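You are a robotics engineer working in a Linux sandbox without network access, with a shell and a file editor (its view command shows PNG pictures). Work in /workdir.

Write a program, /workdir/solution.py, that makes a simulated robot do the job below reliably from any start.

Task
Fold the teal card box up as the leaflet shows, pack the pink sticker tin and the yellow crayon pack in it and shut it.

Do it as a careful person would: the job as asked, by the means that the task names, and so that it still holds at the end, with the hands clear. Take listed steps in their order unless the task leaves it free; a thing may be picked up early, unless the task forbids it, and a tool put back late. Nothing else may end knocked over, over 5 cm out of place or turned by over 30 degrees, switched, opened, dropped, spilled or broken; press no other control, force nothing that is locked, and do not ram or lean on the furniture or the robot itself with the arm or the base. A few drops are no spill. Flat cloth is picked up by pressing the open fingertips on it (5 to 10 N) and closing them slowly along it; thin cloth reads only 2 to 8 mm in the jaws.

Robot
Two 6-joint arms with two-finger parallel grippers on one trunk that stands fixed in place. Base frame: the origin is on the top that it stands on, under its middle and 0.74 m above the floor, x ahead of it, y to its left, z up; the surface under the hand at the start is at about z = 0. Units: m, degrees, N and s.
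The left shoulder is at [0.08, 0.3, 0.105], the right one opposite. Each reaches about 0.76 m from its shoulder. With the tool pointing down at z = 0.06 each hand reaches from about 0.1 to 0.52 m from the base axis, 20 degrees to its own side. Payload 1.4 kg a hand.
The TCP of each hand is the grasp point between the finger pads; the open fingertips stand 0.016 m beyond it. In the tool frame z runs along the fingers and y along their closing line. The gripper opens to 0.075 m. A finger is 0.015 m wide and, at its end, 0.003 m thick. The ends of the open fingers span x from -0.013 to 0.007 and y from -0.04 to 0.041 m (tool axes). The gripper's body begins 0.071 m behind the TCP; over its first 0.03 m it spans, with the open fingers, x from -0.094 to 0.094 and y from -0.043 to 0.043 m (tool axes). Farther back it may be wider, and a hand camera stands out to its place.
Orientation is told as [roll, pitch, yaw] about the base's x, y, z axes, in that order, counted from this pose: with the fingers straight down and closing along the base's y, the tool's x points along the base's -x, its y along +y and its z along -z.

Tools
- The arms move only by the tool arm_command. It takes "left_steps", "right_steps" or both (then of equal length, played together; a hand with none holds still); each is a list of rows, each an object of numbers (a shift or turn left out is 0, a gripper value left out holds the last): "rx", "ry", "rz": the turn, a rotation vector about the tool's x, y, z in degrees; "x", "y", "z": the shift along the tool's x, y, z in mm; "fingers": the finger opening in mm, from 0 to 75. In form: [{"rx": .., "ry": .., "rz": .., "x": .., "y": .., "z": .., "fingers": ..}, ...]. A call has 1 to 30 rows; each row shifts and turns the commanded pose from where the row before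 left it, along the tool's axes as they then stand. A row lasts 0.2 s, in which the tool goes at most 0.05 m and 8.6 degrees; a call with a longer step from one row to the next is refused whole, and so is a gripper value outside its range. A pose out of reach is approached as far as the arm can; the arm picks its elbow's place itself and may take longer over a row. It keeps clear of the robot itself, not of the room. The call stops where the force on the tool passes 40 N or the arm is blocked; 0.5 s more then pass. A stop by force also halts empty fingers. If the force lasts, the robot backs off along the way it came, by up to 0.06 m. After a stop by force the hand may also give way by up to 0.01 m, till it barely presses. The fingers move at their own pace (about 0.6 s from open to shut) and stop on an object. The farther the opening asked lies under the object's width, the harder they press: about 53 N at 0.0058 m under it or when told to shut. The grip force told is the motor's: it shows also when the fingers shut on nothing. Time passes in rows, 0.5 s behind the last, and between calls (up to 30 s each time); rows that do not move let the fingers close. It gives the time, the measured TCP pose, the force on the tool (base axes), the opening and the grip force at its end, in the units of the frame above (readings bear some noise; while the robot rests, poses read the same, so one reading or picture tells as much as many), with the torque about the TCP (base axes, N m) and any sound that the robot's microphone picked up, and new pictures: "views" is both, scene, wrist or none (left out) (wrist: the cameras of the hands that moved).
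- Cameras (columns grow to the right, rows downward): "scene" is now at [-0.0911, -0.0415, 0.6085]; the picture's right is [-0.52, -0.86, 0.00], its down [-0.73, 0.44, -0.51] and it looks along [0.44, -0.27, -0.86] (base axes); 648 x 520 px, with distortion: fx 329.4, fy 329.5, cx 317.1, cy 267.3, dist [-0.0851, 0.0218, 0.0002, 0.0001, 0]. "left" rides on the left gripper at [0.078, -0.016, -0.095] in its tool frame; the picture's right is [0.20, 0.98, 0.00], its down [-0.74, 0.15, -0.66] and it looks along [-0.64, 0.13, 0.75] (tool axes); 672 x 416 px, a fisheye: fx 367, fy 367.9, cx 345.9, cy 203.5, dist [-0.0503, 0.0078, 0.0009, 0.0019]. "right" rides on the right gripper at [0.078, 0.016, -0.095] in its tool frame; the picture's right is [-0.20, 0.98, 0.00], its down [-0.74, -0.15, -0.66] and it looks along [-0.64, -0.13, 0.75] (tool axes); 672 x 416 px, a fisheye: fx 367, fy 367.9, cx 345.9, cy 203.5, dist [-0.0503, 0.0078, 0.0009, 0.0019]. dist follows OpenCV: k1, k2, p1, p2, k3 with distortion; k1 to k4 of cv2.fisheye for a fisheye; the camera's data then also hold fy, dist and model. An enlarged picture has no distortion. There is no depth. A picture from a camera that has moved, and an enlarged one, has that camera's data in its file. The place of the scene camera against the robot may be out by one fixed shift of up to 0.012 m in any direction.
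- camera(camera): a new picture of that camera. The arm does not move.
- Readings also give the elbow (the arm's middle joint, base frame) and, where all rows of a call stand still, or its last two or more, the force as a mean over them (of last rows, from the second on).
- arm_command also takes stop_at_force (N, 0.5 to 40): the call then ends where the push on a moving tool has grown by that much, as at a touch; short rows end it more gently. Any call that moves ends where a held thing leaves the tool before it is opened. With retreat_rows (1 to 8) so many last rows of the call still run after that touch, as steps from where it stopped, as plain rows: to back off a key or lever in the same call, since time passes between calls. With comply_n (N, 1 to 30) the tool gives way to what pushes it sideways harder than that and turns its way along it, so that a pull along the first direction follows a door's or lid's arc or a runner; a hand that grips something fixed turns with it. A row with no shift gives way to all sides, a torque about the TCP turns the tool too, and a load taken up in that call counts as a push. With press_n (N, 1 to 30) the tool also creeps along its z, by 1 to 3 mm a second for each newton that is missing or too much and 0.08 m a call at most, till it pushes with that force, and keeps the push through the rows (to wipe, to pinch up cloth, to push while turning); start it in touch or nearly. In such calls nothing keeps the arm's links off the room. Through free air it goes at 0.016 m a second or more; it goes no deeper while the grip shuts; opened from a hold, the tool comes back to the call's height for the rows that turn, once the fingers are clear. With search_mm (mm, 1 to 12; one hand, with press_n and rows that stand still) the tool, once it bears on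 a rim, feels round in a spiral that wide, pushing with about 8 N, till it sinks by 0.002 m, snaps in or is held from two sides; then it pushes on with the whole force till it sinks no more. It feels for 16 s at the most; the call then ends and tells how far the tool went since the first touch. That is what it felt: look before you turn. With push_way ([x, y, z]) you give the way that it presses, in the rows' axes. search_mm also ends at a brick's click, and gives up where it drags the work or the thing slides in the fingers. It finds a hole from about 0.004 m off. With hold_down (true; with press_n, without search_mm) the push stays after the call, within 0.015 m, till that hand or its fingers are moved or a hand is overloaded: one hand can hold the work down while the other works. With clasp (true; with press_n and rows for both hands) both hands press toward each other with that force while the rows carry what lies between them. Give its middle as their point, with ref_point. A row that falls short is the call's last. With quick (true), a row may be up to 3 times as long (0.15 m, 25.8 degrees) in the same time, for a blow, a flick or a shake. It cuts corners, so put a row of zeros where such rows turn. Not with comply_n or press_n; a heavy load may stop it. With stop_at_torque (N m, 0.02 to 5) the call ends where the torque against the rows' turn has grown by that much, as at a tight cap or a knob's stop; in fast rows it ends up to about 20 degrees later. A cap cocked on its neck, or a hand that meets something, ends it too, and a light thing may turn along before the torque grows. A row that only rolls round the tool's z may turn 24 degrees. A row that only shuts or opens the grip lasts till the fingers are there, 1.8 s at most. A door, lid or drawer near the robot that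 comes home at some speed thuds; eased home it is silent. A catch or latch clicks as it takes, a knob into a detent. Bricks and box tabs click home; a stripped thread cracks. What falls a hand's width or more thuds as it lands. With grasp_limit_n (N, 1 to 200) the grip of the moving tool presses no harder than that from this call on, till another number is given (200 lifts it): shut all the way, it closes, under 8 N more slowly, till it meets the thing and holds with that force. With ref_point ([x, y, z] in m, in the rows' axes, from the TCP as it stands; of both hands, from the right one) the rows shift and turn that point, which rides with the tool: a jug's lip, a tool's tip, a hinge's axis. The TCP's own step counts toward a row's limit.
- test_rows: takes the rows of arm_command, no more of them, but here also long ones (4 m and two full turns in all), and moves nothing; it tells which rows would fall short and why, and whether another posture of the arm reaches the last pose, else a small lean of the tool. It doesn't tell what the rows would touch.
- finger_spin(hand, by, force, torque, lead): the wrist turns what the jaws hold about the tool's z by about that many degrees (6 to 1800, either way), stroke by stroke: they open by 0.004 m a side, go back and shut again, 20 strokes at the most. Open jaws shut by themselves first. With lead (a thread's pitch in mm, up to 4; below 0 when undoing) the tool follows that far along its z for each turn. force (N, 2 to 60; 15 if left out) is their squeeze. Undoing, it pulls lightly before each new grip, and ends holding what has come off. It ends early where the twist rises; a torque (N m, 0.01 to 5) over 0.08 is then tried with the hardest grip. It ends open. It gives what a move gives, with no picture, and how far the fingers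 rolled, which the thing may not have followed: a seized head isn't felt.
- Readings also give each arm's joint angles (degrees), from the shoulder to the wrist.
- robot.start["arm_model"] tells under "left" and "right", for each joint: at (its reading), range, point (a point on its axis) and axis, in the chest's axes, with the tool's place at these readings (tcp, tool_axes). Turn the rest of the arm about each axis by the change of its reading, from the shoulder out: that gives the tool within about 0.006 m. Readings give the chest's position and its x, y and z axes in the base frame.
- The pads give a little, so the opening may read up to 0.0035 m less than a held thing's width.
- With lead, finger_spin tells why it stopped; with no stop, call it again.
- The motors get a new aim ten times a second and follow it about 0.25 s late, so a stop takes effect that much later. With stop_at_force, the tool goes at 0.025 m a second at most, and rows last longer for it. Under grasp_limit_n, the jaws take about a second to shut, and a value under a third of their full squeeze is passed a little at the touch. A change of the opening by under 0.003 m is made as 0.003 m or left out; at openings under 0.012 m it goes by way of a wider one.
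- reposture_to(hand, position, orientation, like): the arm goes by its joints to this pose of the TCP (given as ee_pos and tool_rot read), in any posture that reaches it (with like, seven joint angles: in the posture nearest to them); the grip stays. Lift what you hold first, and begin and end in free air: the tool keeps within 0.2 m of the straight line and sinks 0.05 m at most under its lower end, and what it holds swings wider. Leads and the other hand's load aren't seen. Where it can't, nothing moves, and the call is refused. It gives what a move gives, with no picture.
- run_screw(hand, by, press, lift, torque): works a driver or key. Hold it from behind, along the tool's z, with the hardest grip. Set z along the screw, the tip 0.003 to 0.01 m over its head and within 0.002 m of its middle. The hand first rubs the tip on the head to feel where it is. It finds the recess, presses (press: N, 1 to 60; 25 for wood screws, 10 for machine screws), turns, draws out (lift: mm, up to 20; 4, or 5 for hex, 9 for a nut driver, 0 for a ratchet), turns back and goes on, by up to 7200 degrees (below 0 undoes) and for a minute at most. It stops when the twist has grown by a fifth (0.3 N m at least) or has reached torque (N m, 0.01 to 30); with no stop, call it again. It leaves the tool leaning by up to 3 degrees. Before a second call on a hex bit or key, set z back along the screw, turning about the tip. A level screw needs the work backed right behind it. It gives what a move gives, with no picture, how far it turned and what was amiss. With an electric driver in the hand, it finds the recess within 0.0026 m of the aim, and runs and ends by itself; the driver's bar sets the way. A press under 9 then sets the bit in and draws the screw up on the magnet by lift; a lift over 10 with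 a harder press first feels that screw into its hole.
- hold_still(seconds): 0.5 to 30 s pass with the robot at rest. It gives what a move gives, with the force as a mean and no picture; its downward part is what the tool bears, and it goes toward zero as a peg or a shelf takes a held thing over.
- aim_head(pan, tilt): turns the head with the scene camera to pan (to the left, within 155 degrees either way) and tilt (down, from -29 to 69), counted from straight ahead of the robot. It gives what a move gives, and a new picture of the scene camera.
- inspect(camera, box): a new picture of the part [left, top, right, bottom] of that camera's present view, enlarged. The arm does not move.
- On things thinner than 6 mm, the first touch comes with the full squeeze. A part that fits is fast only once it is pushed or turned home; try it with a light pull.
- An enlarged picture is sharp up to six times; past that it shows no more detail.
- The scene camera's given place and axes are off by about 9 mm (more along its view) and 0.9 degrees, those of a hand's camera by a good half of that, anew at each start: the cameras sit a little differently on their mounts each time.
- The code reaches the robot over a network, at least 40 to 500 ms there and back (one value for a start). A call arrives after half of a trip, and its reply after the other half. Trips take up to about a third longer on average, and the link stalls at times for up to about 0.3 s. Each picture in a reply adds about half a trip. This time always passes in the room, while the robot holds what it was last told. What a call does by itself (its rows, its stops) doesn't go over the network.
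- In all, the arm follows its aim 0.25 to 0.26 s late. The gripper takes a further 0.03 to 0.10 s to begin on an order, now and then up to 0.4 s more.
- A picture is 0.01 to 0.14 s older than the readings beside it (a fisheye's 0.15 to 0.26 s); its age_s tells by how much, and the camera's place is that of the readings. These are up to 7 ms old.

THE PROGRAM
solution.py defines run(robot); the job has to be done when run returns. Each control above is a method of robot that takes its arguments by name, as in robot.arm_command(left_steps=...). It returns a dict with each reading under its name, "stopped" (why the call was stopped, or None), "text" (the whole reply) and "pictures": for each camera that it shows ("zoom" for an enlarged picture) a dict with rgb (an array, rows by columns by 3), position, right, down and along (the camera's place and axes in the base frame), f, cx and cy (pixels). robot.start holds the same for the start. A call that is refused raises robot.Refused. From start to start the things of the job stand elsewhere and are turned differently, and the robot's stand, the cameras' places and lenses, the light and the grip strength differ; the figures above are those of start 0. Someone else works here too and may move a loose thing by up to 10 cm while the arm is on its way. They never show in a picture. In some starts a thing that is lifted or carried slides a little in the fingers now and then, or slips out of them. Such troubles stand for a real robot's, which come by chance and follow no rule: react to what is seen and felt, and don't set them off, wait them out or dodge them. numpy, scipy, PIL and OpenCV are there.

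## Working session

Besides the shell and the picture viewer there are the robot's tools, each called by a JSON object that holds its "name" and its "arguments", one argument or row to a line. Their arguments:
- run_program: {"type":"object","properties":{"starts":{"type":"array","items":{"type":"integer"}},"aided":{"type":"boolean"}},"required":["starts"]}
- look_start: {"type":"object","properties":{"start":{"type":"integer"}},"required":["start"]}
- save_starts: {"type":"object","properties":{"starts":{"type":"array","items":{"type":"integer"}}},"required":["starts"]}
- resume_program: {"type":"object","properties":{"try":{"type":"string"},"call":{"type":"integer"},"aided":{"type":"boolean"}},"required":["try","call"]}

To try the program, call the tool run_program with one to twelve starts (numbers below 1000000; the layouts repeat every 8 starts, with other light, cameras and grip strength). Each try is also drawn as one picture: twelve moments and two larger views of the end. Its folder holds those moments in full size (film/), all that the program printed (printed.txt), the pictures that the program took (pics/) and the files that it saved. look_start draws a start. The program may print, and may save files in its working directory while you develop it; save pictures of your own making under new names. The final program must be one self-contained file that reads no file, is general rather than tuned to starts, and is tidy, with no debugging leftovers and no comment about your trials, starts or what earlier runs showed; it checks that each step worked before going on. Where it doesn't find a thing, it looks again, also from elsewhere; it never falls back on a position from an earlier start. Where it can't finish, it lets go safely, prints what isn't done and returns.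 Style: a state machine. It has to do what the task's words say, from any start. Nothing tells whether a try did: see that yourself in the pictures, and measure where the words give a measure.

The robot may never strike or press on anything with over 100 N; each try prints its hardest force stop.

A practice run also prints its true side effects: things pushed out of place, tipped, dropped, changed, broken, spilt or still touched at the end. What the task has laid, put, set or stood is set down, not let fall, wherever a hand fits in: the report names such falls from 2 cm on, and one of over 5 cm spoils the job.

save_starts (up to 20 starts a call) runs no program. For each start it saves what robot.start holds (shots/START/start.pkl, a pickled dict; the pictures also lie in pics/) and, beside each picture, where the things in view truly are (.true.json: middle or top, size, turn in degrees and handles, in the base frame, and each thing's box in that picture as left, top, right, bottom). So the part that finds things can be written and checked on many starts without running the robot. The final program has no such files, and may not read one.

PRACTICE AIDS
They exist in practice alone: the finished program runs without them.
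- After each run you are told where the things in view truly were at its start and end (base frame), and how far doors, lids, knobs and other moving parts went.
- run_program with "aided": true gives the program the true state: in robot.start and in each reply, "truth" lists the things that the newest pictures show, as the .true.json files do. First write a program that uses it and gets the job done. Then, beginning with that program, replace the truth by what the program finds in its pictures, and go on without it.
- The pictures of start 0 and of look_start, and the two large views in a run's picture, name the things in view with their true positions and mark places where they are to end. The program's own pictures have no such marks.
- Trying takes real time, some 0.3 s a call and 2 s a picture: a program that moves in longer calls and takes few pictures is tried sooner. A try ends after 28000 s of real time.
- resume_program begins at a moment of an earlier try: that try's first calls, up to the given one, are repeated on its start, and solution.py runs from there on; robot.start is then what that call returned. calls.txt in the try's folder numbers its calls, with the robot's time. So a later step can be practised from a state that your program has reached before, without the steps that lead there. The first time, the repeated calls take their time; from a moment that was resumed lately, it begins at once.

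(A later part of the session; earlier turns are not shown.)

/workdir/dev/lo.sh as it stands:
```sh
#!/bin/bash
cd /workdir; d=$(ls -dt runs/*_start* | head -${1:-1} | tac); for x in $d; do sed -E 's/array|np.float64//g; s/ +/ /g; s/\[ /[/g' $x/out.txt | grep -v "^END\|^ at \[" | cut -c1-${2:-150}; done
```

```bash
cd /workdir; dev/lo.sh 80 200
```

```text
mount left [-1.3 2.1 -0.4] [-0. 0.1 0. -0.1]
mount right [-3.9 1. 0.9] [-0. -0. -0. 0.]
solve [20.3 -7.4 -2.4 -1.5 -0.5 -0.3 -2.2 0.5 -0. -2.4 0.8 -0.1 2.8 -0.3 -1. ] rms [0.2 0.3 0.1 1. 1.1 0.8]
leaflet [473.2 298.1 -77.3] ([0.459, 0.308, 0.133], -76.0) table [325.7 190.7 -1.4]
pink sticker tin (([39.2, -106.1, 9.2]), (2.194180188976023)) ([0.037, -0.107, 0.009], 11.0)
yellow crayon pack (([220.2, -145.9, 4.5]), (0.6324259231461596)) ([0.219, -0.141, 0.008], 6.0)
-- LiftEdge right side 20.0 left (0, 0, 1) [] call 37
 pinch l tip [-4. 26.5 1. ] lag [-4. -3. -0.2] F [2.3 -0.5 24.4] gap 63.6 box 167 126 12 0 
 roll l tip [-2. 25.4 18.3] lag [-2. 1.4 -6.8] F [0.6 -1.4 3.4] gap 43.4 box 172 127 12 0 rs=6
 look 322 0.98 at [169. 127. 12.] err [8. -2.1 -1.6] | rs=6 | STATE 49
-- LiftEdge right side 20.0 left (0, 0, 1) [] call 49
 pinch l tip [-2.7 26.4 0.9] lag [-2.7 -3.1 -0.2] F [3.7 0.2 24.4] gap 63.3 box 172 128 12 0 
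 roll l tip [-0.9 26.7 19.6] lag [-0.9 2.6 -5.3] F [1.1 0.6 0.7] gap 46.5 box 172 128 12 0 rs=10
 look 323 0.99 at [171. 128. 12.] err [7.9 -2.4 -1.6] | rs=10 | STATE 61
-- FoldOver right side 14.4 left (0, -22, 0, 1) [([-50., -60., 3.])] call 61
 hold r tip [-49.2 -61.6 4.3] lag [0.8 -1.5 0. ] F [-4.8 -3.2 17.4] gap 0.0 box 171 128 12 0 
 error 3.6
 over l tip [0.2 -51.1 24.6] lag [0.2 10.5 4.7] F [3.6 3.1 24.6] gap 35.8 box 171 128 12 0 rbe=-18 rs=144 rfe=-18
 press l tip [0.6 -55.8 15.5] lag [0.5 5.8 0.2] F [4. 1.7 24. ] gap 35.8 box 171 128 12 0 rbe=-77 rs=161 rfe=-77
 look 368 0.99 at [171. 129. 12.] err [8.4 -3. -1.6] | rs=86 rfe=-37 rbe=-37 | STATE 79
MOVE [219.4 126. 25.2] 0.5
-- Carry 20.0 left [] call 79
 gripped l tip [93.2 0.4 33.8] lag [-0.4 0.3 0.4] F [-1.1 1.1 0.9] gap 2.5 box 171 128 12 0 
 look 375 0.99 at [211. 129. 27.] err [8.1 -4. -1.7] | | STATE 88
-- LiftEdge left side 20.0 left (0, 0, -1) [] call 88
 pinch l tip [2.7 27.7 -1. ] lag [2.7 -1.8 -0.1] F [-3.4 2.4 24.7] gap 66.4 box 209 128 27 0 
 roll l tip [1.8 23.8 18.2] lag [1.8 0. -5.6] F [2.1 0.3 1.2] gap 50.1 box 210 128 27 0 ls=8
 look 375 0.99 at [210. 129. 27.] err [8.2 -4.1 -1.6] | ls=8 | STATE 100
MOVE [238.2 124.9 25.1] 5.2
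-- Carry 20.0 left [] call 100
 gripped l tip [94.6 0.3 34.3] lag [0.4 -0.2 0.9] F [0.8 0.2 0. ] gap 2.5 box 210 128 27 0 
 look 372 0.98 at [228. 127. 27.] err [7.5 -4.6 -1.7] | | STATE 109
-- LiftEdge left side 20.0 left (0, 0, -1) [] call 109
 pinch l tip [3.5 25.5 -1. ] lag [3.5 -4. -0.1] F [-2.2 2.1 24.1] gap 65.0 box 228 127 27 0 
 roll l tip [2.4 23.4 16.6] lag [2.4 -0.2 -6.7] F [-1.8 -1.6 1.6] gap 46.8 box 227 127 27 0 ls=12
 look 368 0.99 at [229. 128. 27.] err [7.6 -4.3 -1.8] | ls=12 | STATE 122
-- FoldOver left side 7.7 left (15, -30, -12, -1) [([50., -170., 3.])] call 122
 hold r tip [48.6 -169.9 3.3] lag [-1.4 0.1 -0. ] F [-1. 0.8 20.4] gap 0.0 box 229 128 27 0 
 register left 158 0.97 [-3.7 0.7 -5.1]
 error 5.2
 over l tip [20.5 -54. 26.5] lag [5.5 7.3 3.8] F [-4. 4.2 11.7] gap 36.1 box 240 137 23 0 lbe=-52 ls=139 lfe=-3
 press l tip [23. -55.7 20.2] lag [8. 5.6 -0.3] F [-5.8 3.4 23. ] gap 35.8 box 240 137 23 0 lbe=-49 ls=148 lfe=-25
 look 422 0.78 at [259. 138. 21.] err [8.9 -5.7 -2.1] rs-95 rfe+72 rbe+61 bw+61 l+38 | ls=86 lfe=-10 lbe=-23 | STATE 140
MOVE [187.9 132.3 -40.8] -0.2
-- Carry 13.7 right [] call 140
 register right 192 0.53 [-1. -4. -1.1]
HITCH fold_sides the box is not where it was seen
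 look 424 0.91 at [259. 137. 21.] err [9. -4.8 -1.8] rs-95 rfe+72 rbe+61 llw+3 | | STATE 147
MOVE [188. 132.2 4.3] 6.4
-- Carry 16.6 left [] call 147
 register left 172 0.81 [-2.8 -1.7 -2.2]
 gripped l tip [-96.7 -40.2 33.8] lag [-0.3 0.4 0.4] F [-0.9 0.2 -0.1] gap 2.5 box 261 138 21 0 
HITCH fold_sides no clear way for the left arm
Traceback (most recent call last):
 File "solution.py", line 1831, in machine
 try: st=st()
 ~~^^
 File "solution.py", line 1683, in fold_sides
 self.lay_over(name, (-30, -15, 0, 15, 30), {name: [168]}, 24, spots, {name: 86} | dict.fromkeys(ears, -35), ears)
 ~~~~~~~~~~~~~^^^^^^^^^^^^^^^^^^^^^^^^^^^^^^^^^^^^^^^^^^^^^^^^^^^^^^^^^^^^^^^^^^^^^^^^^^^^^^^^^^^^^^^^^^^^^^^^^^^^
 File "solution.py", line 1673, in lay_over
 self.work(LiftEdge(self.box, name, places), lifted,
 ~~~~~~~~~^^^^^^^^^^^^^^^^^^^^^^^^^^^^^^^^^^^^^^^^^^
 File "solution.py", line 1640, in work
 self.perform(move, self.box.changed(move.goal))
 ~~~~~~~~~~~~^^^^^^^^^^^^^^^^^^^^^^^^^^^^^^^^^^^
 File "solution.py", line 1579, in perform
 self.park(*([arm.other(), arm] if holds else [arm]))
 ~~~~~~~~~^^^^^^^^^^^^^^^^^^^^^^^^^^^^^^^^^^^^^^^^^^^
 File "solution.py", line 1501, in park
 arm.travel(self.parking(arm, sights), self.room())
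 ~~~~~~~~~~^^^^^^^^^^^^^^^^^^^^^^^^^^^^^^^^^^^^^^^^
 File "solution.py", line 1821, in travel
 try: _travel(s,*a,**k)
 ~~~~~~~^^^^^^^^^^
 File "solution.py", line 475, in travel
 raise Hitch(f"no clear way for the {self.hand} arm")
<run_path>.Hitch: no clear way for the left arm

During handling of the above exception, another exception occurred:

Traceback (most recent call last):
 File "solution.py", line 1807, in run
 try: main(begin(robot))
 ~~~~^^^^^^^^^^^^^^
 File "solution.py", line 1838, in main
 machine(b,b.fold_sides,'crease_lid_parts')
 ~~~~~~~^^^^^^^^^^^^^^^^^^^^^^^^^^^^^^^^^^^
 File "solution.py", line 1835, in machine
 b.let_go(); b.look()
 ~~~~~~^^
 File "solution.py", line 1791, in look
 def look(b,*a,**k): _look(b,*a,**k); state(b)
 ~~~~~^^^^^^^^^^
 File "solution.py", line 1556, in look
 self.park()
 ~~~~~~~~~^^
 File "solution.py", line 1501, in park
 arm.travel(self.parking(arm, sights), self.room())
 ~~~~~~~~~~^^^^^^^^^^^^^^^^^^^^^^^^^^^^^^^^^^^^^^^^
 File "solution.py", line 1821, in travel
 try: _travel(s,*a,**k)
 ~~~~~~~^^^^^^^^^^
 File "solution.py", line 475, in travel
 raise Hitch(f"no clear way for the {self.hand} arm")
<run_path>.Hitch: no clear way for the left arm

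mount left [0.1 -1.3 7.3] [0. 0.3 0. -0.3]
mount right [2. -0.8 -1.1] [0. 0.1 0. -0.1]
solve [17.1 5. 0.5 0.4 0.6 -0.5 -1. 0.5 -1.4 0.1 0.1 -0.4 -1.3 -1.5 0.3] rms [0.3 0.2 0.2 1.4 1.1 1.2]
leaflet [508.7 254.4 -95.7] ([0.497, 0.256, 0.133], -96.0) table [319.3 200. 0.3]
pink sticker tin (([52.3, -155.7, 160.6]), (3.344434495935849)) ([0.04, -0.155, 0.009], -18.0)
yellow crayon pack (([314.8, -127.7, 33.6]), (1.7244914849517405)) ([0.303, -0.127, 0.008], 34.0)
-- LiftEdge right side 20.0 left (0, 0, 1) [] call 38
STOPPED call 44 stopped in row 1 (left hand): the force on the tool passed its limit at 40 N (the readings are from after the stop); the commanded pose is now the measured one {'left_ee_pos': [0.288, 
HITCH fold_sides left arm: stopped in row 1 (left hand): the force on the tool passed its limit at 40 N (the readings are from after the stop); the commanded pose is now the measured one
 look 341 0.99 at [188. 108. 38.] err [11.6 -0.9 -0.1] | | STATE 50
-- LiftEdge right side 20.0 left (0, 0, 1) [] call 50
 pinch l tip [-2.6 26.3 -0.2] lag [-2.7 -3.2 -0.1] F [2.2 1.7 25.1] gap 65.3 box 191 110 38 0 
 roll l tip [-0.4 24.7 19. ] lag [-0.5 0.8 -5.2] F [2.8 -2.6 7.4] gap 42.9 box 194 116 38 0 rs=9 rfe=3
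 look 340 0.98 at [191. 115. 38.] err [11.5 -1.1 -0.2] | rs=9 | STATE 62
-- FoldOver right side 16.2 left (0, -30, -12, 1) [([-50., -60., 3.])] call 62
 hold r tip [-52.2 -62.2 4.2] lag [-2.2 -2.2 0. ] F [-5.9 -3.8 17.9] gap 0.0 box 191 115 37 0 
 error 2.9
 over l tip [3.1 -51.5 24.2] lag [3.1 9.8 3.8] F [-0.3 3.7 25.1] gap 35.8 box 191 116 38 0 rs=145 rbe=-21 rfe=-21
 press l tip [4.9 -55.3 18.7] lag [4.8 6. 0.2] F [-0.1 3.7 23. ] gap 35.8 box 191 116 38 0 rs=161 rbe=-77 rfe=-77
 look 386 0.98 at [191. 116. 38.] err [11.1 -1.3 -0.2] | rs=88 rfe=-38 rbe=-38 | STATE 80
MOVE [322.1 -165.3 37.7] 5.0
-- Carry 15.7 left [] call 80
 gripped l tip [93.9 0.9 33.8] lag [-0.3 0.8 0.3] F [0.8 0. 0. ] gap 2.6 box 190 115 38 0 
 look 397 0.98 at [305. -165. 37.] err [10.7 -1. 0. ] | | STATE 90
-- LiftEdge left side 20.0 right (0, 0, -1) [] call 90
 pinch r tip [1.6 30.2 -1.6] lag [1.7 0.8 -0. ] F [-4.7 1.5 23.8] gap 63.0 box 303 -166 37 0 
 roll r tip [2. 26.5 19.3] lag [2. 2.8 -2.8] F [0. 0.5 1.2] gap 48.3 box 301 -167 37 0 ls=8
 look 384 0.97 at [303. -166. 37.] err [10.8 -0.9 -0.1] | ls=8 | STATE 103
-- FoldOver left side 7.9 right (-30, -30, 0, -1) [([50., 110., 3.])] call 103
 hold l tip [50.6 111.7 3.4] lag [0.6 1.6 0.1] F [-0.2 1.6 17.7] gap 0.0 box 303 -166 37 0 
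 error 2.7
 over r tip [-24.6 -31.4 14.9] lag [5.4 29.9 -5.3] F [-1.6 5.8 4.4] gap 36.5 box 318 -164 42 0 iw=6 fw=2 wt=7 ls=82
 press r tip [-26. -35.6 1.8] lag [4.1 25.9 -1.2] F [-3.9 7.5 24.5] gap 36.5 box 322 -162 43 1 iw=3 fw=2 wt=4 ls=77
 look 388 0.94 at [337. -158. 49.] err [10.6 -0.9 -0.2] lfe+6 wt+6 iw+13 bw-3 | ls=45 bw=3 | STATE 123
-- FoldOver left side 13.9 right (0, -30, 0, -1) [([50., 110., 3.])] call 123
 hold l tip [50.4 111.5 5. ] lag [0.4 1.5 0.1] F [-0. 1.7 18.9] gap 0.0 box 337 -158 49 3 
 error 2.8
 over r tip [2.4 -51.5 23.9] lag [2.4 9.8 3.6] F [-3.7 6.5 23.7] gap 36.2 box 337 -158 49 0 iw=4 fw=6 wt=5 lfe=-11 ls=143 lbe=-10
 press r tip [2.1 -54.3 20.8] lag [2.1 7. 0.1] F [-3.5 6.3 22.6] gap 35.8 box 337 -158 49 0 iw=4 fw=6 wt=5 lfe=-30 ls=150 lbe=-30
 look 459 0.92 at [337. -158. 49.] err [10.9 -0.8 -0.1] rfe+3 fw-3 wt+6 iw+12 | ls=83 lfe=-14 lbe=-14 | STATE 141
-- TurnEar right back ear 14.0 right (12, -1) [([-50., 240., 3.])] call 141
 register left 228 0.95 [1.3 6.2 -4.7]
 hold l tip [-49.3 241. 5.9] lag [0.6 1. 0.1] F [-0.6 2.3 13.3] gap 0.0 box 337 -158 49 2 
 gripped r tip [95. 119.3 34.6] lag [1.7 -0.6 -1.6] F [2.6 -0.2 0.1] gap 2.2 box 337 -158 49 2 
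 round r tip [79.3 41.2 36.4] lag [0.3 2.8 -0.5] F [-2.3 2.3 -1. ] gap 2.2 box 337 -158 49 1 rbe=156 fw=6
 back r tip [56.8 84.4 37.6] lag [5. 1. -0.7] F [4.4 -0.4 -0.4] gap 2.2 box 337 -159 49 1 rbe=84
 look 479 0.93 at [337. -159. 49.] err [11.4 -0.4 0.3] rfe+3 fw-3 wt+7 iw+12 | rbe=82 | STATE 159
-- TurnEar left back ear 10.6 right (0, 1) [([50., 240., 3.])] call 159
 hold l tip [48.8 240.9 5.7] lag [-1.2 0.9 0. ] F [4.7 3.6 18.4] gap 0.0 box 337 -159 49 2 
 gripped r tip [-95.6 119.7 35.5] lag [-0.8 -0.2 -0.5] F [1.4 1.1 -0.6] gap 1.9 box 337 -159 49 2 
 round r tip [-81.4 37. 36.3] lag [-2. -2.7 -0.6] F [1.8 -0.6 3.3] gap 2.2 box 338 -159 49 0 fw=8 ls=89 lbe=159
 back r tip [-52.2 81.9 37.6] lag [-0.4 -1.6 -0.7] F [-2.9 -0.4 -0.9] gap 1.9 box 338 -159 49 1 ls=89 lbe=84
 look 495 0.93 at [338. -159. 49.] err [10.8 -0.4 -0. ] rfe+3 fw-3 wt+7 iw+11 | lbe=83 | STATE 176
-- TurnEar right front ear 7.5 right (0, -1) [([-0., 170., 3.])] call 176
HITCH turn_ears right arm: row 9 (row 9: joint 4 at its end (1 is at the shoulder); short by 0.013 m and 1.0 degrees)
 look 487 0.93 at [332. -147. 54.] err [10.4 -1.3 -0.2] wt+7 iw+11 | rs=70 rfe=-32 | STATE 187
MOVE None -300
-- TurnEar right front ear -12.0 None None [] call 187
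HITCH turn_ears no hand can reach
 look 486 0.94 at [332. -147. 54.] err [10.4 -1.3 -0.2] wt+8 iw+10 | | STATE 188
MOVE None -300
-- TurnEar right front ear -12.0 None None [] call 188
HITCH turn_ears no hand can reach
 look 487 0.94 at [332. -147. 54.] err [10.4 -1.3 -0.2] wt+8 iw+10 | | STATE 189
MOVE None -300
-- TurnEar right front ear -12.0 None None [] call 189
HITCH turn_ears no hand can reach
 look 489 0.93 at [332. -147. 54.] err [10.4 -1.4 -0.2] wt+8 iw+10 | | STATE 190
mount left [-0.6 0.1 -10.5] [-0.1 0.2 0.2 -0.2]
mount right [0.6 5.3 -8. ] [-0.1 -0.2 0.1 0.2]
solve [-3.7 5.5 0.9 -0.5 0.9 -1. 0.1 3.7 1.5 0.6 0.1 -0.4 -1.6 -0.8 -0.3] rms [0.2 0.4 0.2 2. 0.7 0.6]
leaflet [536.4 -72.8 -83.2] ([0.527, -0.08, 0.133], -83.0) table [327.8 -102.3 0.3]
pink sticker tin (([56.3, -454.7, 160.9]), (8.174559980387317)) ([0.042, -0.456, 0.009], -19.0)
yellow crayon pack (([248.6, -496.8, 152.4]), (9.158310664168955)) ([0.234, -0.498, 0.008], -28.0)
-- LiftEdge right side 20.0 right (0, 0, -1) [] call 36
 pinch r tip [2.1 25.6 -0.5] lag [2.2 -3.9 -0.1] F [-2.9 -0.6 24.1] gap 65.4 box 186 -140 -8 0 
 roll r tip [0.5 26.3 18.8] lag [0.6 2.3 -5.3] F [0.2 -3.1 6.9] gap 46.8 box 192 -143 -8 0 rs=8
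 look 344 0.99 at [190. -143. -8.] err [8.6 1.9 0.7] | rs=8 | STATE 49
-- FoldOver right side 16.9 right (15, -30, 12, 1) [([-50., 60., 3.])] call 49
 hold l tip [-50.9 61. 4.2] lag [-0.9 1. 0.1] F [0.5 -0. 18.1] gap 0.0 box 190 -143 -8 0 
 error 3.4
 over r tip [7.8 -45.6 23.1] lag [-7.2 15.7 2.1] F [8.1 4.6 22.2] gap 35.7 box 189 -143 -9 0 rfe=-16 rbe=-16 rs=143
 press r tip [7.8 -48.1 18.5] lag [-7.2 13.1 0.6] F [5.8 4.1 19.5] gap 35.7 box 189 -143 -9 0 rfe=-51 rbe=-54 rs=154
 look 384 0.99 at [189. -143. -9.] err [8.8 1.2 0.6] | rs=84 rfe=-23 rbe=-24 | STATE 67
MOVE [237.8 -21.8 37.1] 8.6
-- Carry 17.4 right [] call 67
 gripped r tip [95.8 0.2 33.4] lag [0.6 0.2 0.1] F [0.8 0.3 1.2] gap 2.4 box 189 -143 -9 0 
 look 389 0.98 at [231. -25. 36.] err [7.3 2.1 0.7] | | STATE 76
-- LiftEdge left side 20.0 left (0, 0, -1) [] call 76
 pinch l tip [3.3 28.1 -2.8] lag [3.3 -1.4 0.1] F [-3.4 1.5 26.1] gap 65.7 box 229 -26 36 0 
 roll l tip [2.3 24.8 12.9] lag [2.2 0.8 -8.8] F [-0.4 -2.4 6.8] gap 38.5 box 224 -30 36 0 ls=6
 look 375 0.97 at [227. -27. 36.] err [7. 1.9 0.6] | ls=6 | STATE 90
-- LiftEdge left side 20.0 left (0, 0, -1) [] call 90
 pinch l tip [1.8 28.5 -2.9] lag [1.8 -0.9 0.1] F [-2. 1.1 26.2] gap 65.2 box 224 -29 36 0 
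 roll l tip [0.4 25.9 14.1] lag [0.4 1.8 -7.3] F [-2.3 -3.6 10. ] gap 42.8 box 219 -33 35 0 ls=10
 look 372 0.98 at [221. -30. 36.] err [7.3 1.7 0.7] | ls=10 | STATE 104
-- FoldOver left side 10.3 right (0, -15, 0, 1) [([50., -60., 3.])] call 104
 hold l tip [50.3 -58.4 3.4] lag [0.3 1.6 0. ] F [-0. 0.6 18.1] gap 0.0 box 221 -30 36 0 
 error 3.1
 over r tip [0. -62.9 19. ] lag [0. -1.2 0.5] F [-0.2 0.6 0.8] gap 36.4 box 221 -30 36 0 
 press r tip [-0.1 -61.7 4.3] lag [-0.2 0.1 0. ] F [4.1 1.7 24.1] gap 36.3 box 221 -30 36 0 
 look 380 0.98 at [221. -30. 35.] err [7.6 1.6 0.8] | | STATE 122
-- FoldOver left side 10.5 right (30, -30, -25, 1) [([50., -60., 3.])] call 122
 hold l tip [49.7 -58.5 3.6] lag [-0.3 1.5 0. ] F [-0.5 2.6 17.2] gap 0.0 box 221 -30 36 0 
 error 5.9
 over r tip [30.1 -61.1 23.8] lag [0.1 0.2 0.4] F [0.6 -0.1 0.6] gap 36.4 box 222 -30 36 0 
 press r tip [30.1 -59.2 2. ] lag [0.3 1.8 -0. ] F [-5.7 7.3 28.9] gap 36.4 box 222 -30 35 0 
 look 379 0.98 at [222. -30. 36.] err [6.9 1.8 0.5] | | STATE 141
-- FoldOver left side 10.4 right (30, -30, -25, 1) [([50., -60., 3.])] call 141
 hold l tip [49.3 -59.2 3.6] lag [-0.7 0.8 0. ] F [0.7 1.2 19.8] gap 0.0 box 222 -30 35 0 
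 error 3.0
STOPPED call 151 stopped in row 3 (right hand): the force on the tool passed its limit at 48 N (the readings are from after the stop); the commanded pose is now the measured one {'left_ee_pos': [0.294
HITCH fold_sides right arm: stopped in row 3 (right hand): the force on the tool passed its limit at 48 N (the readings are from after the stop); the commanded pose is now the measured one
< truncated lines 224-13496 >
...0.093, 0.012] -30.0
 locate yellow crayon pack (([259.3, -388.3, 4.4]), (0.7)) [0.264, -0.382, 0.008] 6.0
-- Pack yellow crayon pack 9.5 right call 870
 item (([246.6, -393.9, 4.2]), (0.2481760329634941)) [259.3 -388.3 4.4] [0.264, -0.382, 0.008] 6.0
 down r tip [0.1 0.3 5. ] lag [0.2 0.2 -0. ] F [0.4 0.7 1.7] gap 75.0 box 418 -57 60 0 
 gripped r tip [0.4 0.5 8.1] lag [0.4 0.5 -0.9] F [0.8 -0.2 0.5] gap 49.5 box 418 -57 60 0 
 closer 168 0.74 175 0.77
 register right 168 0.74 [4.8 3.8 5.2]
 set r tip [35.9 3.3 15.5] lag [-1.1 0.3 0.1] F [1.2 -0.3 3.3] gap 49.5 box 418 -57 60 0 
 look 530 0.93 at [418. -57. 60.] err [4.8 -11.3 -1.6] iw+3 | | STATE 888 31m
 locate yellow crayon pack (([436.5, -39. , 152.3]), (4.2)) [0.426, -0.025, 0.011] 151.0
 locate yellow crayon pack (([430.1, -42.3, 149.1]), (7.1)) [0.426, -0.025, 0.011] 151.0
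 locate yellow crayon pack (([428.5, -44.7, 148.6]), (0.1)) [0.426, -0.025, 0.011] 151.0
MOVE [333.5 -75. 8.2] 5.1
-- Carry lid 17.2 right call 894
 gripped r tip [-93. 0.7 33.2] lag [-0.1 0.3 -0.3] F [0.1 -0.4 -1.4] gap 2.5 box 419 -56 60 0 
 look 493 0.93 at [332. -64. 10.] err [4.7 -9.5 -1.9] iw+3 | | STATE 905 32m
-- TuckFlap lid 11.3 left (0, (110.0), 75, 0, 1) [-0. -79.] [-0. -57.5] call 905
 hold r tip [-1.7 -77.2 58. ] lag [-1.6 1.8 0.1] F [1.9 -2.8 12. ] gap 0.0 box 332 -64 10 0 
 pushed l tip [-1.7 19.6 149.6] lag [0.1 0.7 0.4] F [-1.2 2.7 -0.7] gap 0.0 box 332 -64 10 0 bw=90 l=36
 over l tip [-1.1 -1. 130.2] lag [0.3 0.3 2.2] F [1.5 -0.3 0.7] gap 0.0 box 332 -66 10 0 bw=90 l=51
 taken r tip [-1.6 -53.4 153.1] lag [-0.2 -1.1 -0.8] F [2.4 -1.3 1.1] gap 49.8 box 332 -66 10 0 bw=90 l=53 lf=70
 backing l tip [-1.4 83.5 44. ] lag [-0.2 1. 0. ] F [-2.5 4. 1.3] gap 0.0 box 332 -67 10 0 bw=90 l=52 lf=72
 poke 57 78 given -7.0 r tip [-1.7 -54.5 142. ] lag [-0.5 -0.6 0.1] F [0.7 -1.6 2. ] gap 49.8 box 332 -67 10 0 bw=90 l=55 lf=77
 poke 59 94 given -6.9 r tip [-1.7 -50.4 132.3] lag [-1. -1.3 0.7] F [0.6 -2.3 1.8] gap 49.8 box 332 -67 10 0 bw=90 l=57 lf=91
 poke 62 106 given -6.9 r tip [-1.7 -47.5 120.8] lag [-1.5 -2.1 -0.3] F [0.3 -3.9 2.1] gap 49.8 box 332 -67 10 0 bw=90 l=61 lf=103
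 poke 65 112 given -6.9 r tip [-1.8 -46.5 114.2] lag [-2. -2.8 0.1] F [-0.1 -3.2 1.7] gap 49.8 box 332 -67 10 0 bw=90 l=63 lf=108
 poke 66 112 given -6.9 r tip [-1.9 -54.3 103.8] lag [-0.7 -1.7 -0.8] F [-0.1 -0.5 1.5] gap 32.0 box 332 -67 10 0 bw=90 l=65 lf=107
 poke 71 112 given -6.9 r tip [-2. -56.1 92.3] lag [-1.4 -3. -0.8] F [0.3 -3.6 3. ] gap 32.0 box 332 -67 10 0 bw=90 l=70 lf=107
 poke 75 111 given -6.8 r tip [-2. -55.8 82. ] lag [-2.1 -3. -1.3] F [0.3 -2. 0.8] gap 32.8 box 332 -67 10 0 bw=90 l=74 lf=111
 poke 76 110 given -6.8 r tip [-1.6 -56. 80.2] lag [-2.3 -2.6 -1.4] F [-1.5 -2.5 1. ] gap 33.0 box 332 -67 10 0 bw=90 l=75 lf=110
 on lid l tip [-1. -6.9 85.8] lag [0.3 0.9 2.9] F [-0. 1.9 3.2] gap 0.0 box 332 -67 10 0 bw=88 l=79 lf=105
 left r tip [-1. -91.6 107.6] lag [0.4 0.6 -0.8] F [-0.7 -0.1 -1.3] gap 48.8 box 332 -66 10 0 bw=87 l=80 lf=94 lbe=92
 home l tip [-1.2 -12.9 63. ] lag [0.2 -1.2 3.4] F [-0.5 0.3 1.5] gap 0.0 box 332 -66 10 0 bw=88 l=93 lf=87 lbe=91
 look 234 0.90 at [332. -66. 10.] err [5.4 -10.1 -2. ] iw+3 l-3 | rbe=91 lbe=91 bw=88 l=93 lf=87 | STATE 933 33m
 pinch l tip [-13.1 30. -0.4] lag [1.9 0.3 -0. ] F [-0.7 1.5 21.2] gap 63.8 box 221 -18 37 0 
 0 in [-2.1 1. ] out [61.4 2.7] gap 63.5 grip 12.1 F [2.8 23.6] fold 14 tilt 0 [0.221, -0.018, 0.002]
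 1 in [-2.1 1. ] out [60.8 7.7] gap 63.2 grip 11.1 F [1.3 23.6] fold 19 tilt 0 [0.221, -0.018, 0.002]
 2 in [-1.9 1.3] out [60.1 12.5] gap 62.9 grip 8.6 F [0.6 21.6] fold 24 tilt 0 [0.221, -0.018, 0.002]
 3 in [0.1 1.3] out [58.7 16.8] gap 60.6 grip 5.1 F [-0. 18.] fold 28 tilt 0 [0.222, -0.017, 0.002]
 4 in [-1. 1.6] out [56.4 21.1] gap 60.6 grip 5.1 F [0.2 17.7] fold 31 tilt 0 [0.222, -0.017, 0.002]
 5 in [-0.1 1.8] out [55.8 25.8] gap 60.9 grip 6.5 F [-0.9 20.4] fold 32 tilt 0 [0.222, -0.017, 0.002]
 6 in [3.7 2. ] out [51.7 27.8] gap 54.5 grip 0.0 F [-1.9 14.9] fold 12 tilt 0 [0.223, -0.015, 0.002]
 7 in [3.5 2.4] out [49.3 31.8] gap 54.5 grip 0.2 F [-0.8 13.1] fold 12 tilt 0 [0.223, -0.015, 0.002]
 8 in [1.9 2.6] out [45.5 35.3] gap 54.5 grip 0.0 F [-0.7 9.7] fold 12 tilt 0 [0.223, -0.015, 0.002]
 9 in [-0.3 3. ] out [40.7 39. ] gap 54.5 grip 0.0 F [1.2 6.1] fold 12 tilt 0 [0.224, -0.015, 0.002]
 10 in [-0.4 3.1] out [38. 41.7] gap 54.5 grip 0.1 F [1.9 5.2] fold 12 tilt 0 [0.224, -0.015, 0.002]
 11 in [-0.5 3.3] out [34.9 44.7] gap 54.5 grip 0.0 F [0.5 6.6] fold 12 tilt 0 [0.224, -0.015, 0.002]
 roll l tip [-14.8 17.2 24. ] lag [0.2 8.3 0.3] F [-2.8 0.5 6.6] gap 54.5 box 224 -15 38 0 ls=12
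STOPPED call 171 [[55.6, 34.9, 0.0, 92.0, 48.7, 34.7, 9.1], [-0.2, -1.9, 4.9]] ['do:1408', 'step:2626']
left arm: row 1 (row 1: the arm can't take that pose from this posture; short by 0.0 m and 4.0 degrees)
 look 369 0.99 at [228. -9. 39.] err [8.2 0.9 0.4] | | STATE 179 6m
 pinch r tip [-17. 26.6 1.3] lag [-2. -3. 0.] F [2.9 4.2 17.8] gap 64.1 box 227 -11 39 0 
 0 in [-5.3 2.1] out [58.4 5. ] gap 63.8 grip 13.0 F [3.9 19.9] fold 17 tilt 0 [0.227, -0.011, 0.002]
 1 in [-4.9 2.5] out [58.2 9.9] gap 63.5 grip 11.6 F [3.2 16.6] fold 21 tilt 0 [0.227, -0.011, 0.002]
 2 in [-4.4 2.9] out [57.4 14.5] gap 62.9 grip 9.3 F [2.7 13.9] fold 26 tilt 0 [0.227, -0.011, 0.002]
 3 in [-2.3 3.6] out [56.5 19.4] gap 60.9 grip 6.4 F [1.3 12. ] fold 31 tilt 0 [0.227, -0.011, 0.002]
 4 in [-2.1 3.7] out [55.6 24.1] gap 61.2 grip 7.8 F [2.3 12.6] fold 33 tilt 0 [0.227, -0.011, 0.002]
 5 in [-0.7 4.3] out [54.6 29. ] gap 60.6 grip 5.0 F [1.7 10.8] fold 31 tilt 0 [0.227, -0.011, 0.002]
 6 in [1.2 4.8] out [51.8 32. ] gap 57.4 grip 0.1 F [0.4 9.6] fold 13 tilt 0 [0.228, -0.01, 0.002]
 7 in [2.2 5.6] out [47.8 34.9] gap 54.2 grip 0.2 F [0.7 4.6] fold 13 tilt 0 [0.228, -0.01, 0.002]
 8 in [1.6 6.3] out [44.9 38.7] gap 54.2 grip 0.1 F [3.3 2.9] fold 13 tilt 0 [0.228, -0.01, 0.002]
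 9 in [0.2 6.2] out [43.5 38.8] gap 54.2 grip 0.0 F [0.2 2.3] fold 13 tilt 0 [0.229, -0.009, 0.002]
 10 in [-1. 6.3] out [42.4 38.7] gap 54.2 grip 0.1 F [-2.2 0.8] fold 13 tilt 0 [0.23, -0.008, 0.002]
 11 in [-1.2 5.9] out [42. 38.6] gap 54.2 grip 0.1 F [-0.1 3.8] fold 13 tilt 0 [0.23, -0.008, 0.002]
 roll r tip [-17.8 20.4 22.3] lag [-2.9 9.3 1.7] F [1.4 -0.1 3.8] gap 54.2 box 230 -8 39 0 
 look 370 0.99 at [232. -6. 40.] err [7.8 1. 0.3] | | STATE 203 6m
left side left -1 -15 45 {'press': False, 'hump': 1}
 0 in [-1.2 0.2] gap 63.2 grip 9.8 F [0.7 22.9] fold 10 0 [221, -18]
 8.0 in [-1.7 0.4] gap 62.6 grip 15.4 F [0.9 22.2] fold 19 0 [221, -18]
 16.0 in [-0.2 0.3] gap 61.8 grip 10.6 F [0.3 22.3] fold 29 0 [221, -18]
 24.0 in [-2. 0.3] gap 62.1 grip 12.4 F [0.5 21.7] fold 34 0 [221, -18]
 32.0 in [3. 0.9] gap 50.5 grip 0.0 F [-3.4 16.4] fold 12 0 [219, -19]
 40.0 in [1.8 1.3] gap 50.5 grip 0.1 F [-0.4 10.4] fold 12 0 [219, -19]
 48.0 in [0.1 1.8] gap 50.8 grip 0.0 F [1.1 6.5] fold 12 0 [219, -19]
STOPPED call 166 [[55.7, 35.4, 0.0, 91.3, 49.2, 35.1, 9.4], [1.6, -0.3, 5.2]] ['main:2649', 'lift:2644']
REST 11.7
left side left -1 -15 45 {'press': True, 'grip': 22, 'push': 28, 'by': 1}
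 0 in [-1.7 0.2] gap 63.2 grip 9.2 F [1. 23.2] fold 10 0 [221, -18]
 4.0 in [-2.1 -0.8] gap 62.6 grip 18.2 F [1.1 23.1] fold 14 0 [221, -18]
 8.0 in [-1.7 -1.7] gap 62.3 grip 17.0 F [0.9 26.4] fold 19 0 [221, -18]
 12.0 in [-1.6 -1.8] gap 62.1 grip 17.3 F [0. 28.7] fold 24 0 [221, -18]
 16.0 in [3.6 -2. ] gap 57.4 grip 12.4 F [-2. 27.4] fold 29 0 [221, -18]
 20.0 in [5.4 -1.8] gap 55.1 grip 17.2 F [-0.9 28. ] fold 32 0 [221, -18]
 24.0 in [4.2 -1.8] gap 55.1 grip 18.3 F [1.2 27.8] fold 35 0 [221, -18]
 28.0 in [6.1 -1.7] gap 54.8 grip 17.5 F [-2. 24.9] fold 36 0 [221, -18]
stopped in row 1 (left hand): the held thing left the tool; the commanded pose is now the measured one
 32.0 in [11.4 3.8] gap 51.6 grip 0.0 F [-0.1 3. ] fold 12 0 [219, -18]
 36.0 in [-0.9 2. ] gap 51.6 grip 0.0 F [2.2 4.9] fold 12 0 [224, -14]
 40.0 in [-0.2 1.3] gap 51.3 grip 0.0 F [-0.7 9.4] fold 12 0 [224, -14]
 44.0 in [1.4 0.4] gap 51.3 grip 0.1 F [0.1 11.1] fold 12 0 [224, -14]
 48.0 in [2.1 -0.2] gap 51.0 grip 0.0 F [-3.6 16.1] fold 12 0 [224, -14]
STOPPED call 172 [[55.4, 35.6, 0.0, 92.3, 48.2, 33.1, 9.9], [2.1, -1.2, 8.4]] ['main:2649', 'lift:2644']
REST 11.6
left side left -1 -30 45 {'press': False, 'hump': 1, 'by': 2}
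 0 in [-4.2 3.5] gap 65.0 grip 10.9 F [2.3 22.6] fold 0 0 [189, 111]
 8.0 in [-4.2 3.1] gap 64.7 grip 9.9 F [1.9 21.8] fold 9 0 [189, 111]
 16.0 in [2.3 3.8] gap 57.8 grip 6.5 F [0.6 15.3] fold 19 0 [189, 111]
 24.0 in [4.2 3.8] gap 54.7 grip 9.0 F [1.4 10.2] fold 27 0 [189, 111]
stopped in row 2 (left hand): the held thing left the tool; the commanded pose is now the measured one
 32.0 in [4.4 5.2] gap 51.5 grip 0.1 F [0.8 0.5] fold 11 0 [190, 111]
 40.0 in [-10.7 6.8] gap 51.5 grip 0.1 F [0.2 0.3] fold 11 0 [190, 111]
 48.0 in [-11.1 7.4] gap 51.5 grip 0.1 F [1.2 0.4] fold 11 0 [190, 111]
REST 10.6
left side left -1 -30 45 {'press': True, 'push': 24, 'by': 2}
 0 in [-2.4 3.1] gap 65.2 grip 8.6 F [2.3 22.1] fold 0 0 [187, 109]
 8.0 in [-3.2 2.1] gap 64.8 grip 14.4 F [2.1 25.8] fold 8 0 [187, 109]
 16.0 in [-2.8 1.5] gap 64.2 grip 11.9 F [0.1 27.7] fold 19 0 [187, 109]
 24.0 in [4. 3.2] gap 51.0 grip 0.1 F [-3.6 21.3] fold 8 0 [187, 109]
 32.0 in [3.7 2.5] gap 50.9 grip 0.1 F [-5.2 19.8] fold 8 0 [187, 109]
 40.0 in [3.2 2.2] gap 50.8 grip 0.0 F [-5.1 17.5] fold 8 0 [187, 109]
 48.0 in [4.5 2.3] gap 50.6 grip 0.0 F [-5.2 15. ] fold 8 0 [186, 108]
REST 8.0
left side left -1 -30 45 {'press': True, 'push': 24, 'by': 2, 'behind': 2.5}
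 0 in [3.3 4. ] gap 59.6 grip 12.7 F [1.7 19.8] fold 0 0 [188, 110]
 8.0 in [2.6 1.9] gap 59.4 grip 12.2 F [0.3 26.6] fold 8 0 [188, 110]
 16.0 in [3.8 1.9] gap 59.0 grip 10.2 F [-1.9 27.8] fold 18 0 [188, 110]
 24.0 in [7.5 3.2] gap 51.5 grip 0.0 F [-6.3 22.6] fold 6 0 [188, 110]
 32.0 in [6.9 3.1] gap 51.4 grip 0.0 F [-5.4 20.1] fold 6 0 [188, 110]
 40.0 in [7.2 2.3] gap 51.3 grip 0.1 F [1.4 5.6] fold 6 0 [188, 110]
 48.0 in [10.7 1.7] gap 51.0 grip 0.1 F [-3.3 16.6] fold 6 0 [184, 109]
REST 6.4
left side left -1 -30 33 {'press': True, 'push': 24, 'by': 12, 'behind': 5, 'grip': 18}
 0 in [-0.4 3.2] gap 62.6 grip 11.7 F [1.7 22.1] fold 0 0 [188, 110]
 36.0 in [7. 2.7] gap 49.2 grip 0.0 F [-7.3 21.8] fold 8 0 [185, 109]
REST 7.7
 look 384 0.97 at [188. 113. 39.] err [12.4 -0.6 -0.4] | ls=8 | STATE 132 0m
left side left -1 -30 45 {'press': True, 'push': 24, 'by': 2, 'behind': 5, 'grip': 18}
 0 in [0.7 3.6] gap 61.9 grip 12.7 F [1.4 22.2] fold 8 0 [186, 112]
 8.0 in [0.1 2. ] gap 61.5 grip 14.6 F [1.1 26.3] fold 16 0 [186, 112]
 16.0 in [4.2 2. ] gap 57.4 grip 9.5 F [-0.6 27.1] fold 26 0 [186, 112]
 24.0 in [7.2 3. ] gap 54.5 grip 14.8 F [-3.1 23.9] fold 34 0 [186, 112]
 32.0 in [6.5 2.7] gap 54.2 grip 14.7 F [-3. 20.2] fold 44 0 [186, 112]
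 40.0 in [6.8 3. ] gap 53.5 grip 14.6 F [-5. 18.6] fold 53 0 [185, 112]
 48.0 in [9.1 2.8] gap 53.2 grip 14.4 F [-4.8 17.5] fold 62 0 [180, 112]
REST 29.1
 look 381 0.99 at [189. 124. 43.] err [12.2 -1.7 -0.3] | ls=29 | STATE 150 0m
CASE 276.8 276.8 fold_sides turn_ears
MOVE None -1.9
-- LiftEdge left side 18.8 left (-30, 0, -1) call 117
 pinch l tip [-28.5 29.2 -0.3] lag [1.4 -3.3 0. ] F [-1.6 1.7 21.3] gap 62.3 box 189 111 38 0 
 roll l tip [-26.8 27.2 14.6] lag [3. 9.3 0.5] F [-1.6 -5. 17.4] gap 50.8 box 189 111 38 0 ls=7
 look 386 0.98 at [195. 118. 40.] err [12.2 -1.2 -0.5] | ls=7 | STATE 132 0m
MOVE None 0.2
-- LiftEdge left side 15.6 left (-30, 0, -1) call 132
 pinch l tip [-28.8 29.6 -0.3] lag [1.1 -2.9 0. ] F [-2.1 1.8 22. ] gap 61.3 box 194 117 40 0 
 roll l tip [-27.2 28.3 14.8] lag [2.7 10.4 0.5] F [-0.9 -4.6 15.4] gap 49.8 box 191 117 40 0 ls=10
 look 378 0.98 at [198. 124. 42.] err [11.5 -1. -0.4] | | STATE 145 1m
MOVE None 2.7
-- LiftEdge left side 14.8 left (-15, -10, -1) call 145
 pinch l tip [-11.6 30.6 0.4] lag [3.3 -1.9 0. ] F [-5.5 2.3 20.5] gap 60.2 box 196 124 42 0 
 roll l tip [-10.1 27. 17.5] lag [4.8 9. 0.4] F [-3.2 -5.8 21.7] gap 53.1 box 196 124 42 0 ls=49
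 look 377 0.98 at [202. 129. 42.] err [11.9 -0.9 -0.4] | ls=20 | STATE 158 2m
MOVE [210.5 108.8 41. ] 3.6
-- Carry lid 20.0 left call 158
 gripped l tip [95.2 0.3 34.3] lag [0.2 0.1 1. ] F [-0.2 0.3 0.8] gap 2.5 box 202 129 42 0 
 look 382 0.98 at [199. 111. 41.] err [11.8 -1.3 -0.4] | | STATE 168 2m
-- FoldOver left side 13.1 right (-30, -30, -25, -1) [50. 60.] call 168
 hold l tip [50.1 61.3 3.1] lag [0.1 1.3 -0. ] F [-0.3 -0.3 18.3] gap 0.0 box 199 111 41 0 
 landed r tip [-27.9 34.4 11.8] lag [2.1 -0.7 0.5] F [-3.5 3.3 7.4] gap 35.9 box 199 111 41 0 
 error 2.5 0.0
 hooked r tip [-28.6 29.5 16.6] lag [1.4 2.7 -4.2] F [-0.1 1.3 -0.7] gap 36.1 box 199 111 41 0 ls=22
 over 95 r tip [-29.5 -5.9 44.2] lag [0.5 18.5 -12.6] F [-1.5 7.1 -0.7] gap 36.4 box 202 111 43 0 ls=69
 over 115 r tip [-28.8 -29.6 42.7] lag [1.2 17.5 -10.1] F [-1.2 7.7 0.5] gap 36.4 box 203 111 43 0 ls=107
 over 135 r tip [-27.9 -45.3 35.9] lag [2.1 16.2 -6.7] F [-0.2 3.2 2.2] gap 36.4 box 203 111 43 0 ls=134
 over 180 r tip [-23.7 -47.9 27.5] lag [6.3 21.5 3.2] F [-8.5 9.1 16.7] gap 36.4 box 203 112 43 0 lfe=-18 lbe=-18 ls=144
 press r tip [-22.6 -47.4 22.9] lag [7.4 22. -0.8] F [-13. 8.2 26.8] gap 36.4 box 203 112 43 0 lfe=-16 lbe=-22 ls=144
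 look 433 0.97 at [203. 112. 43.] err [11.9 -0.7 -0.6] | ls=78 lfe=-5 lbe=-8 | STATE 192 3m
MOVE [204.9 110.7 36. ] 6.7
-- Carry lid 20.0 left call 192
 gripped l tip [94.5 -0.2 33.9] lag [-0.3 -0.2 0.5] F [0.1 0.9 -0.1] gap 2.5 box 203 112 43 0 
 look 434 0.97 at [195. 111. 38.] err [11.6 -0.8 -0.5] | | STATE 202 3m
-- FoldOver left side 10.0 right (-30, -30, -25, -1) [50. 60.] call 202
 hold l tip [50.5 60.7 3.3] lag [0.5 0.7 0. ] F [-0.1 0.7 17.6] gap 0.0 box 195 111 37 0 
 landed r tip [-31.1 -4.3 44.4] lag [-1.1 0.8 -0.5] F [0.6 -0.4 0.2] gap 36.0 box 195 111 37 0 
 error 6.1 6.1
 hooked r tip [-31.3 -10. 50.2] lag [-1.3 4.1 -3.1] F [-0.9 1.9 0.4] gap 36.1 box 195 111 37 0 ls=87
 over 95 r tip [-30.6 -21.9 48.9] lag [-0.6 5. -2.9] F [-0.7 2.9 0.5] gap 36.1 box 195 111 37 0 ls=103
 over 115 r tip [-29.4 -34.3 44.1] lag [0.6 6.5 -1.4] F [-1.2 3.4 -0.8] gap 36.1 box 195 111 37 0 ls=121
 over 135 r tip [-28.7 -45.2 33.9] lag [1.3 10.8 -1.1] F [-2.3 3.5 4.8] gap 36.2 box 195 111 37 0 lfe=-10 lbe=-11 ls=139
 over 180 r tip [-25.8 -47.3 27.3] lag [4.2 21.4 8.2] F [-14.7 10.9 22.4] gap 36.5 box 195 112 37 0 lfe=-18 lbe=-24 ls=145
 press r tip [-24.9 -46.6 23.2] lag [5.1 22. -0.9] F [-15.2 10.4 30.2] gap 36.4 box 195 112 37 0 lfe=-17 lbe=-24 ls=145
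STOPPED call 218 [[53.1, 10.7, 0.0, 124.9, 27.8, 60.4, 106.5], [-2.0, -3.9, 5.1]] ['perform:2212', 'do:1475']
HITCH fold_sides right arm: stopped in row 2 (right hand): the force on the tool passed its limit at 43 N (the readings are from after the stop); the commanded pose is now the measured one
 look 497 0.98 at [207. 119. 41.] err [11.6 -1.2 -0.6] | ls=86 | STATE 232 4m
```

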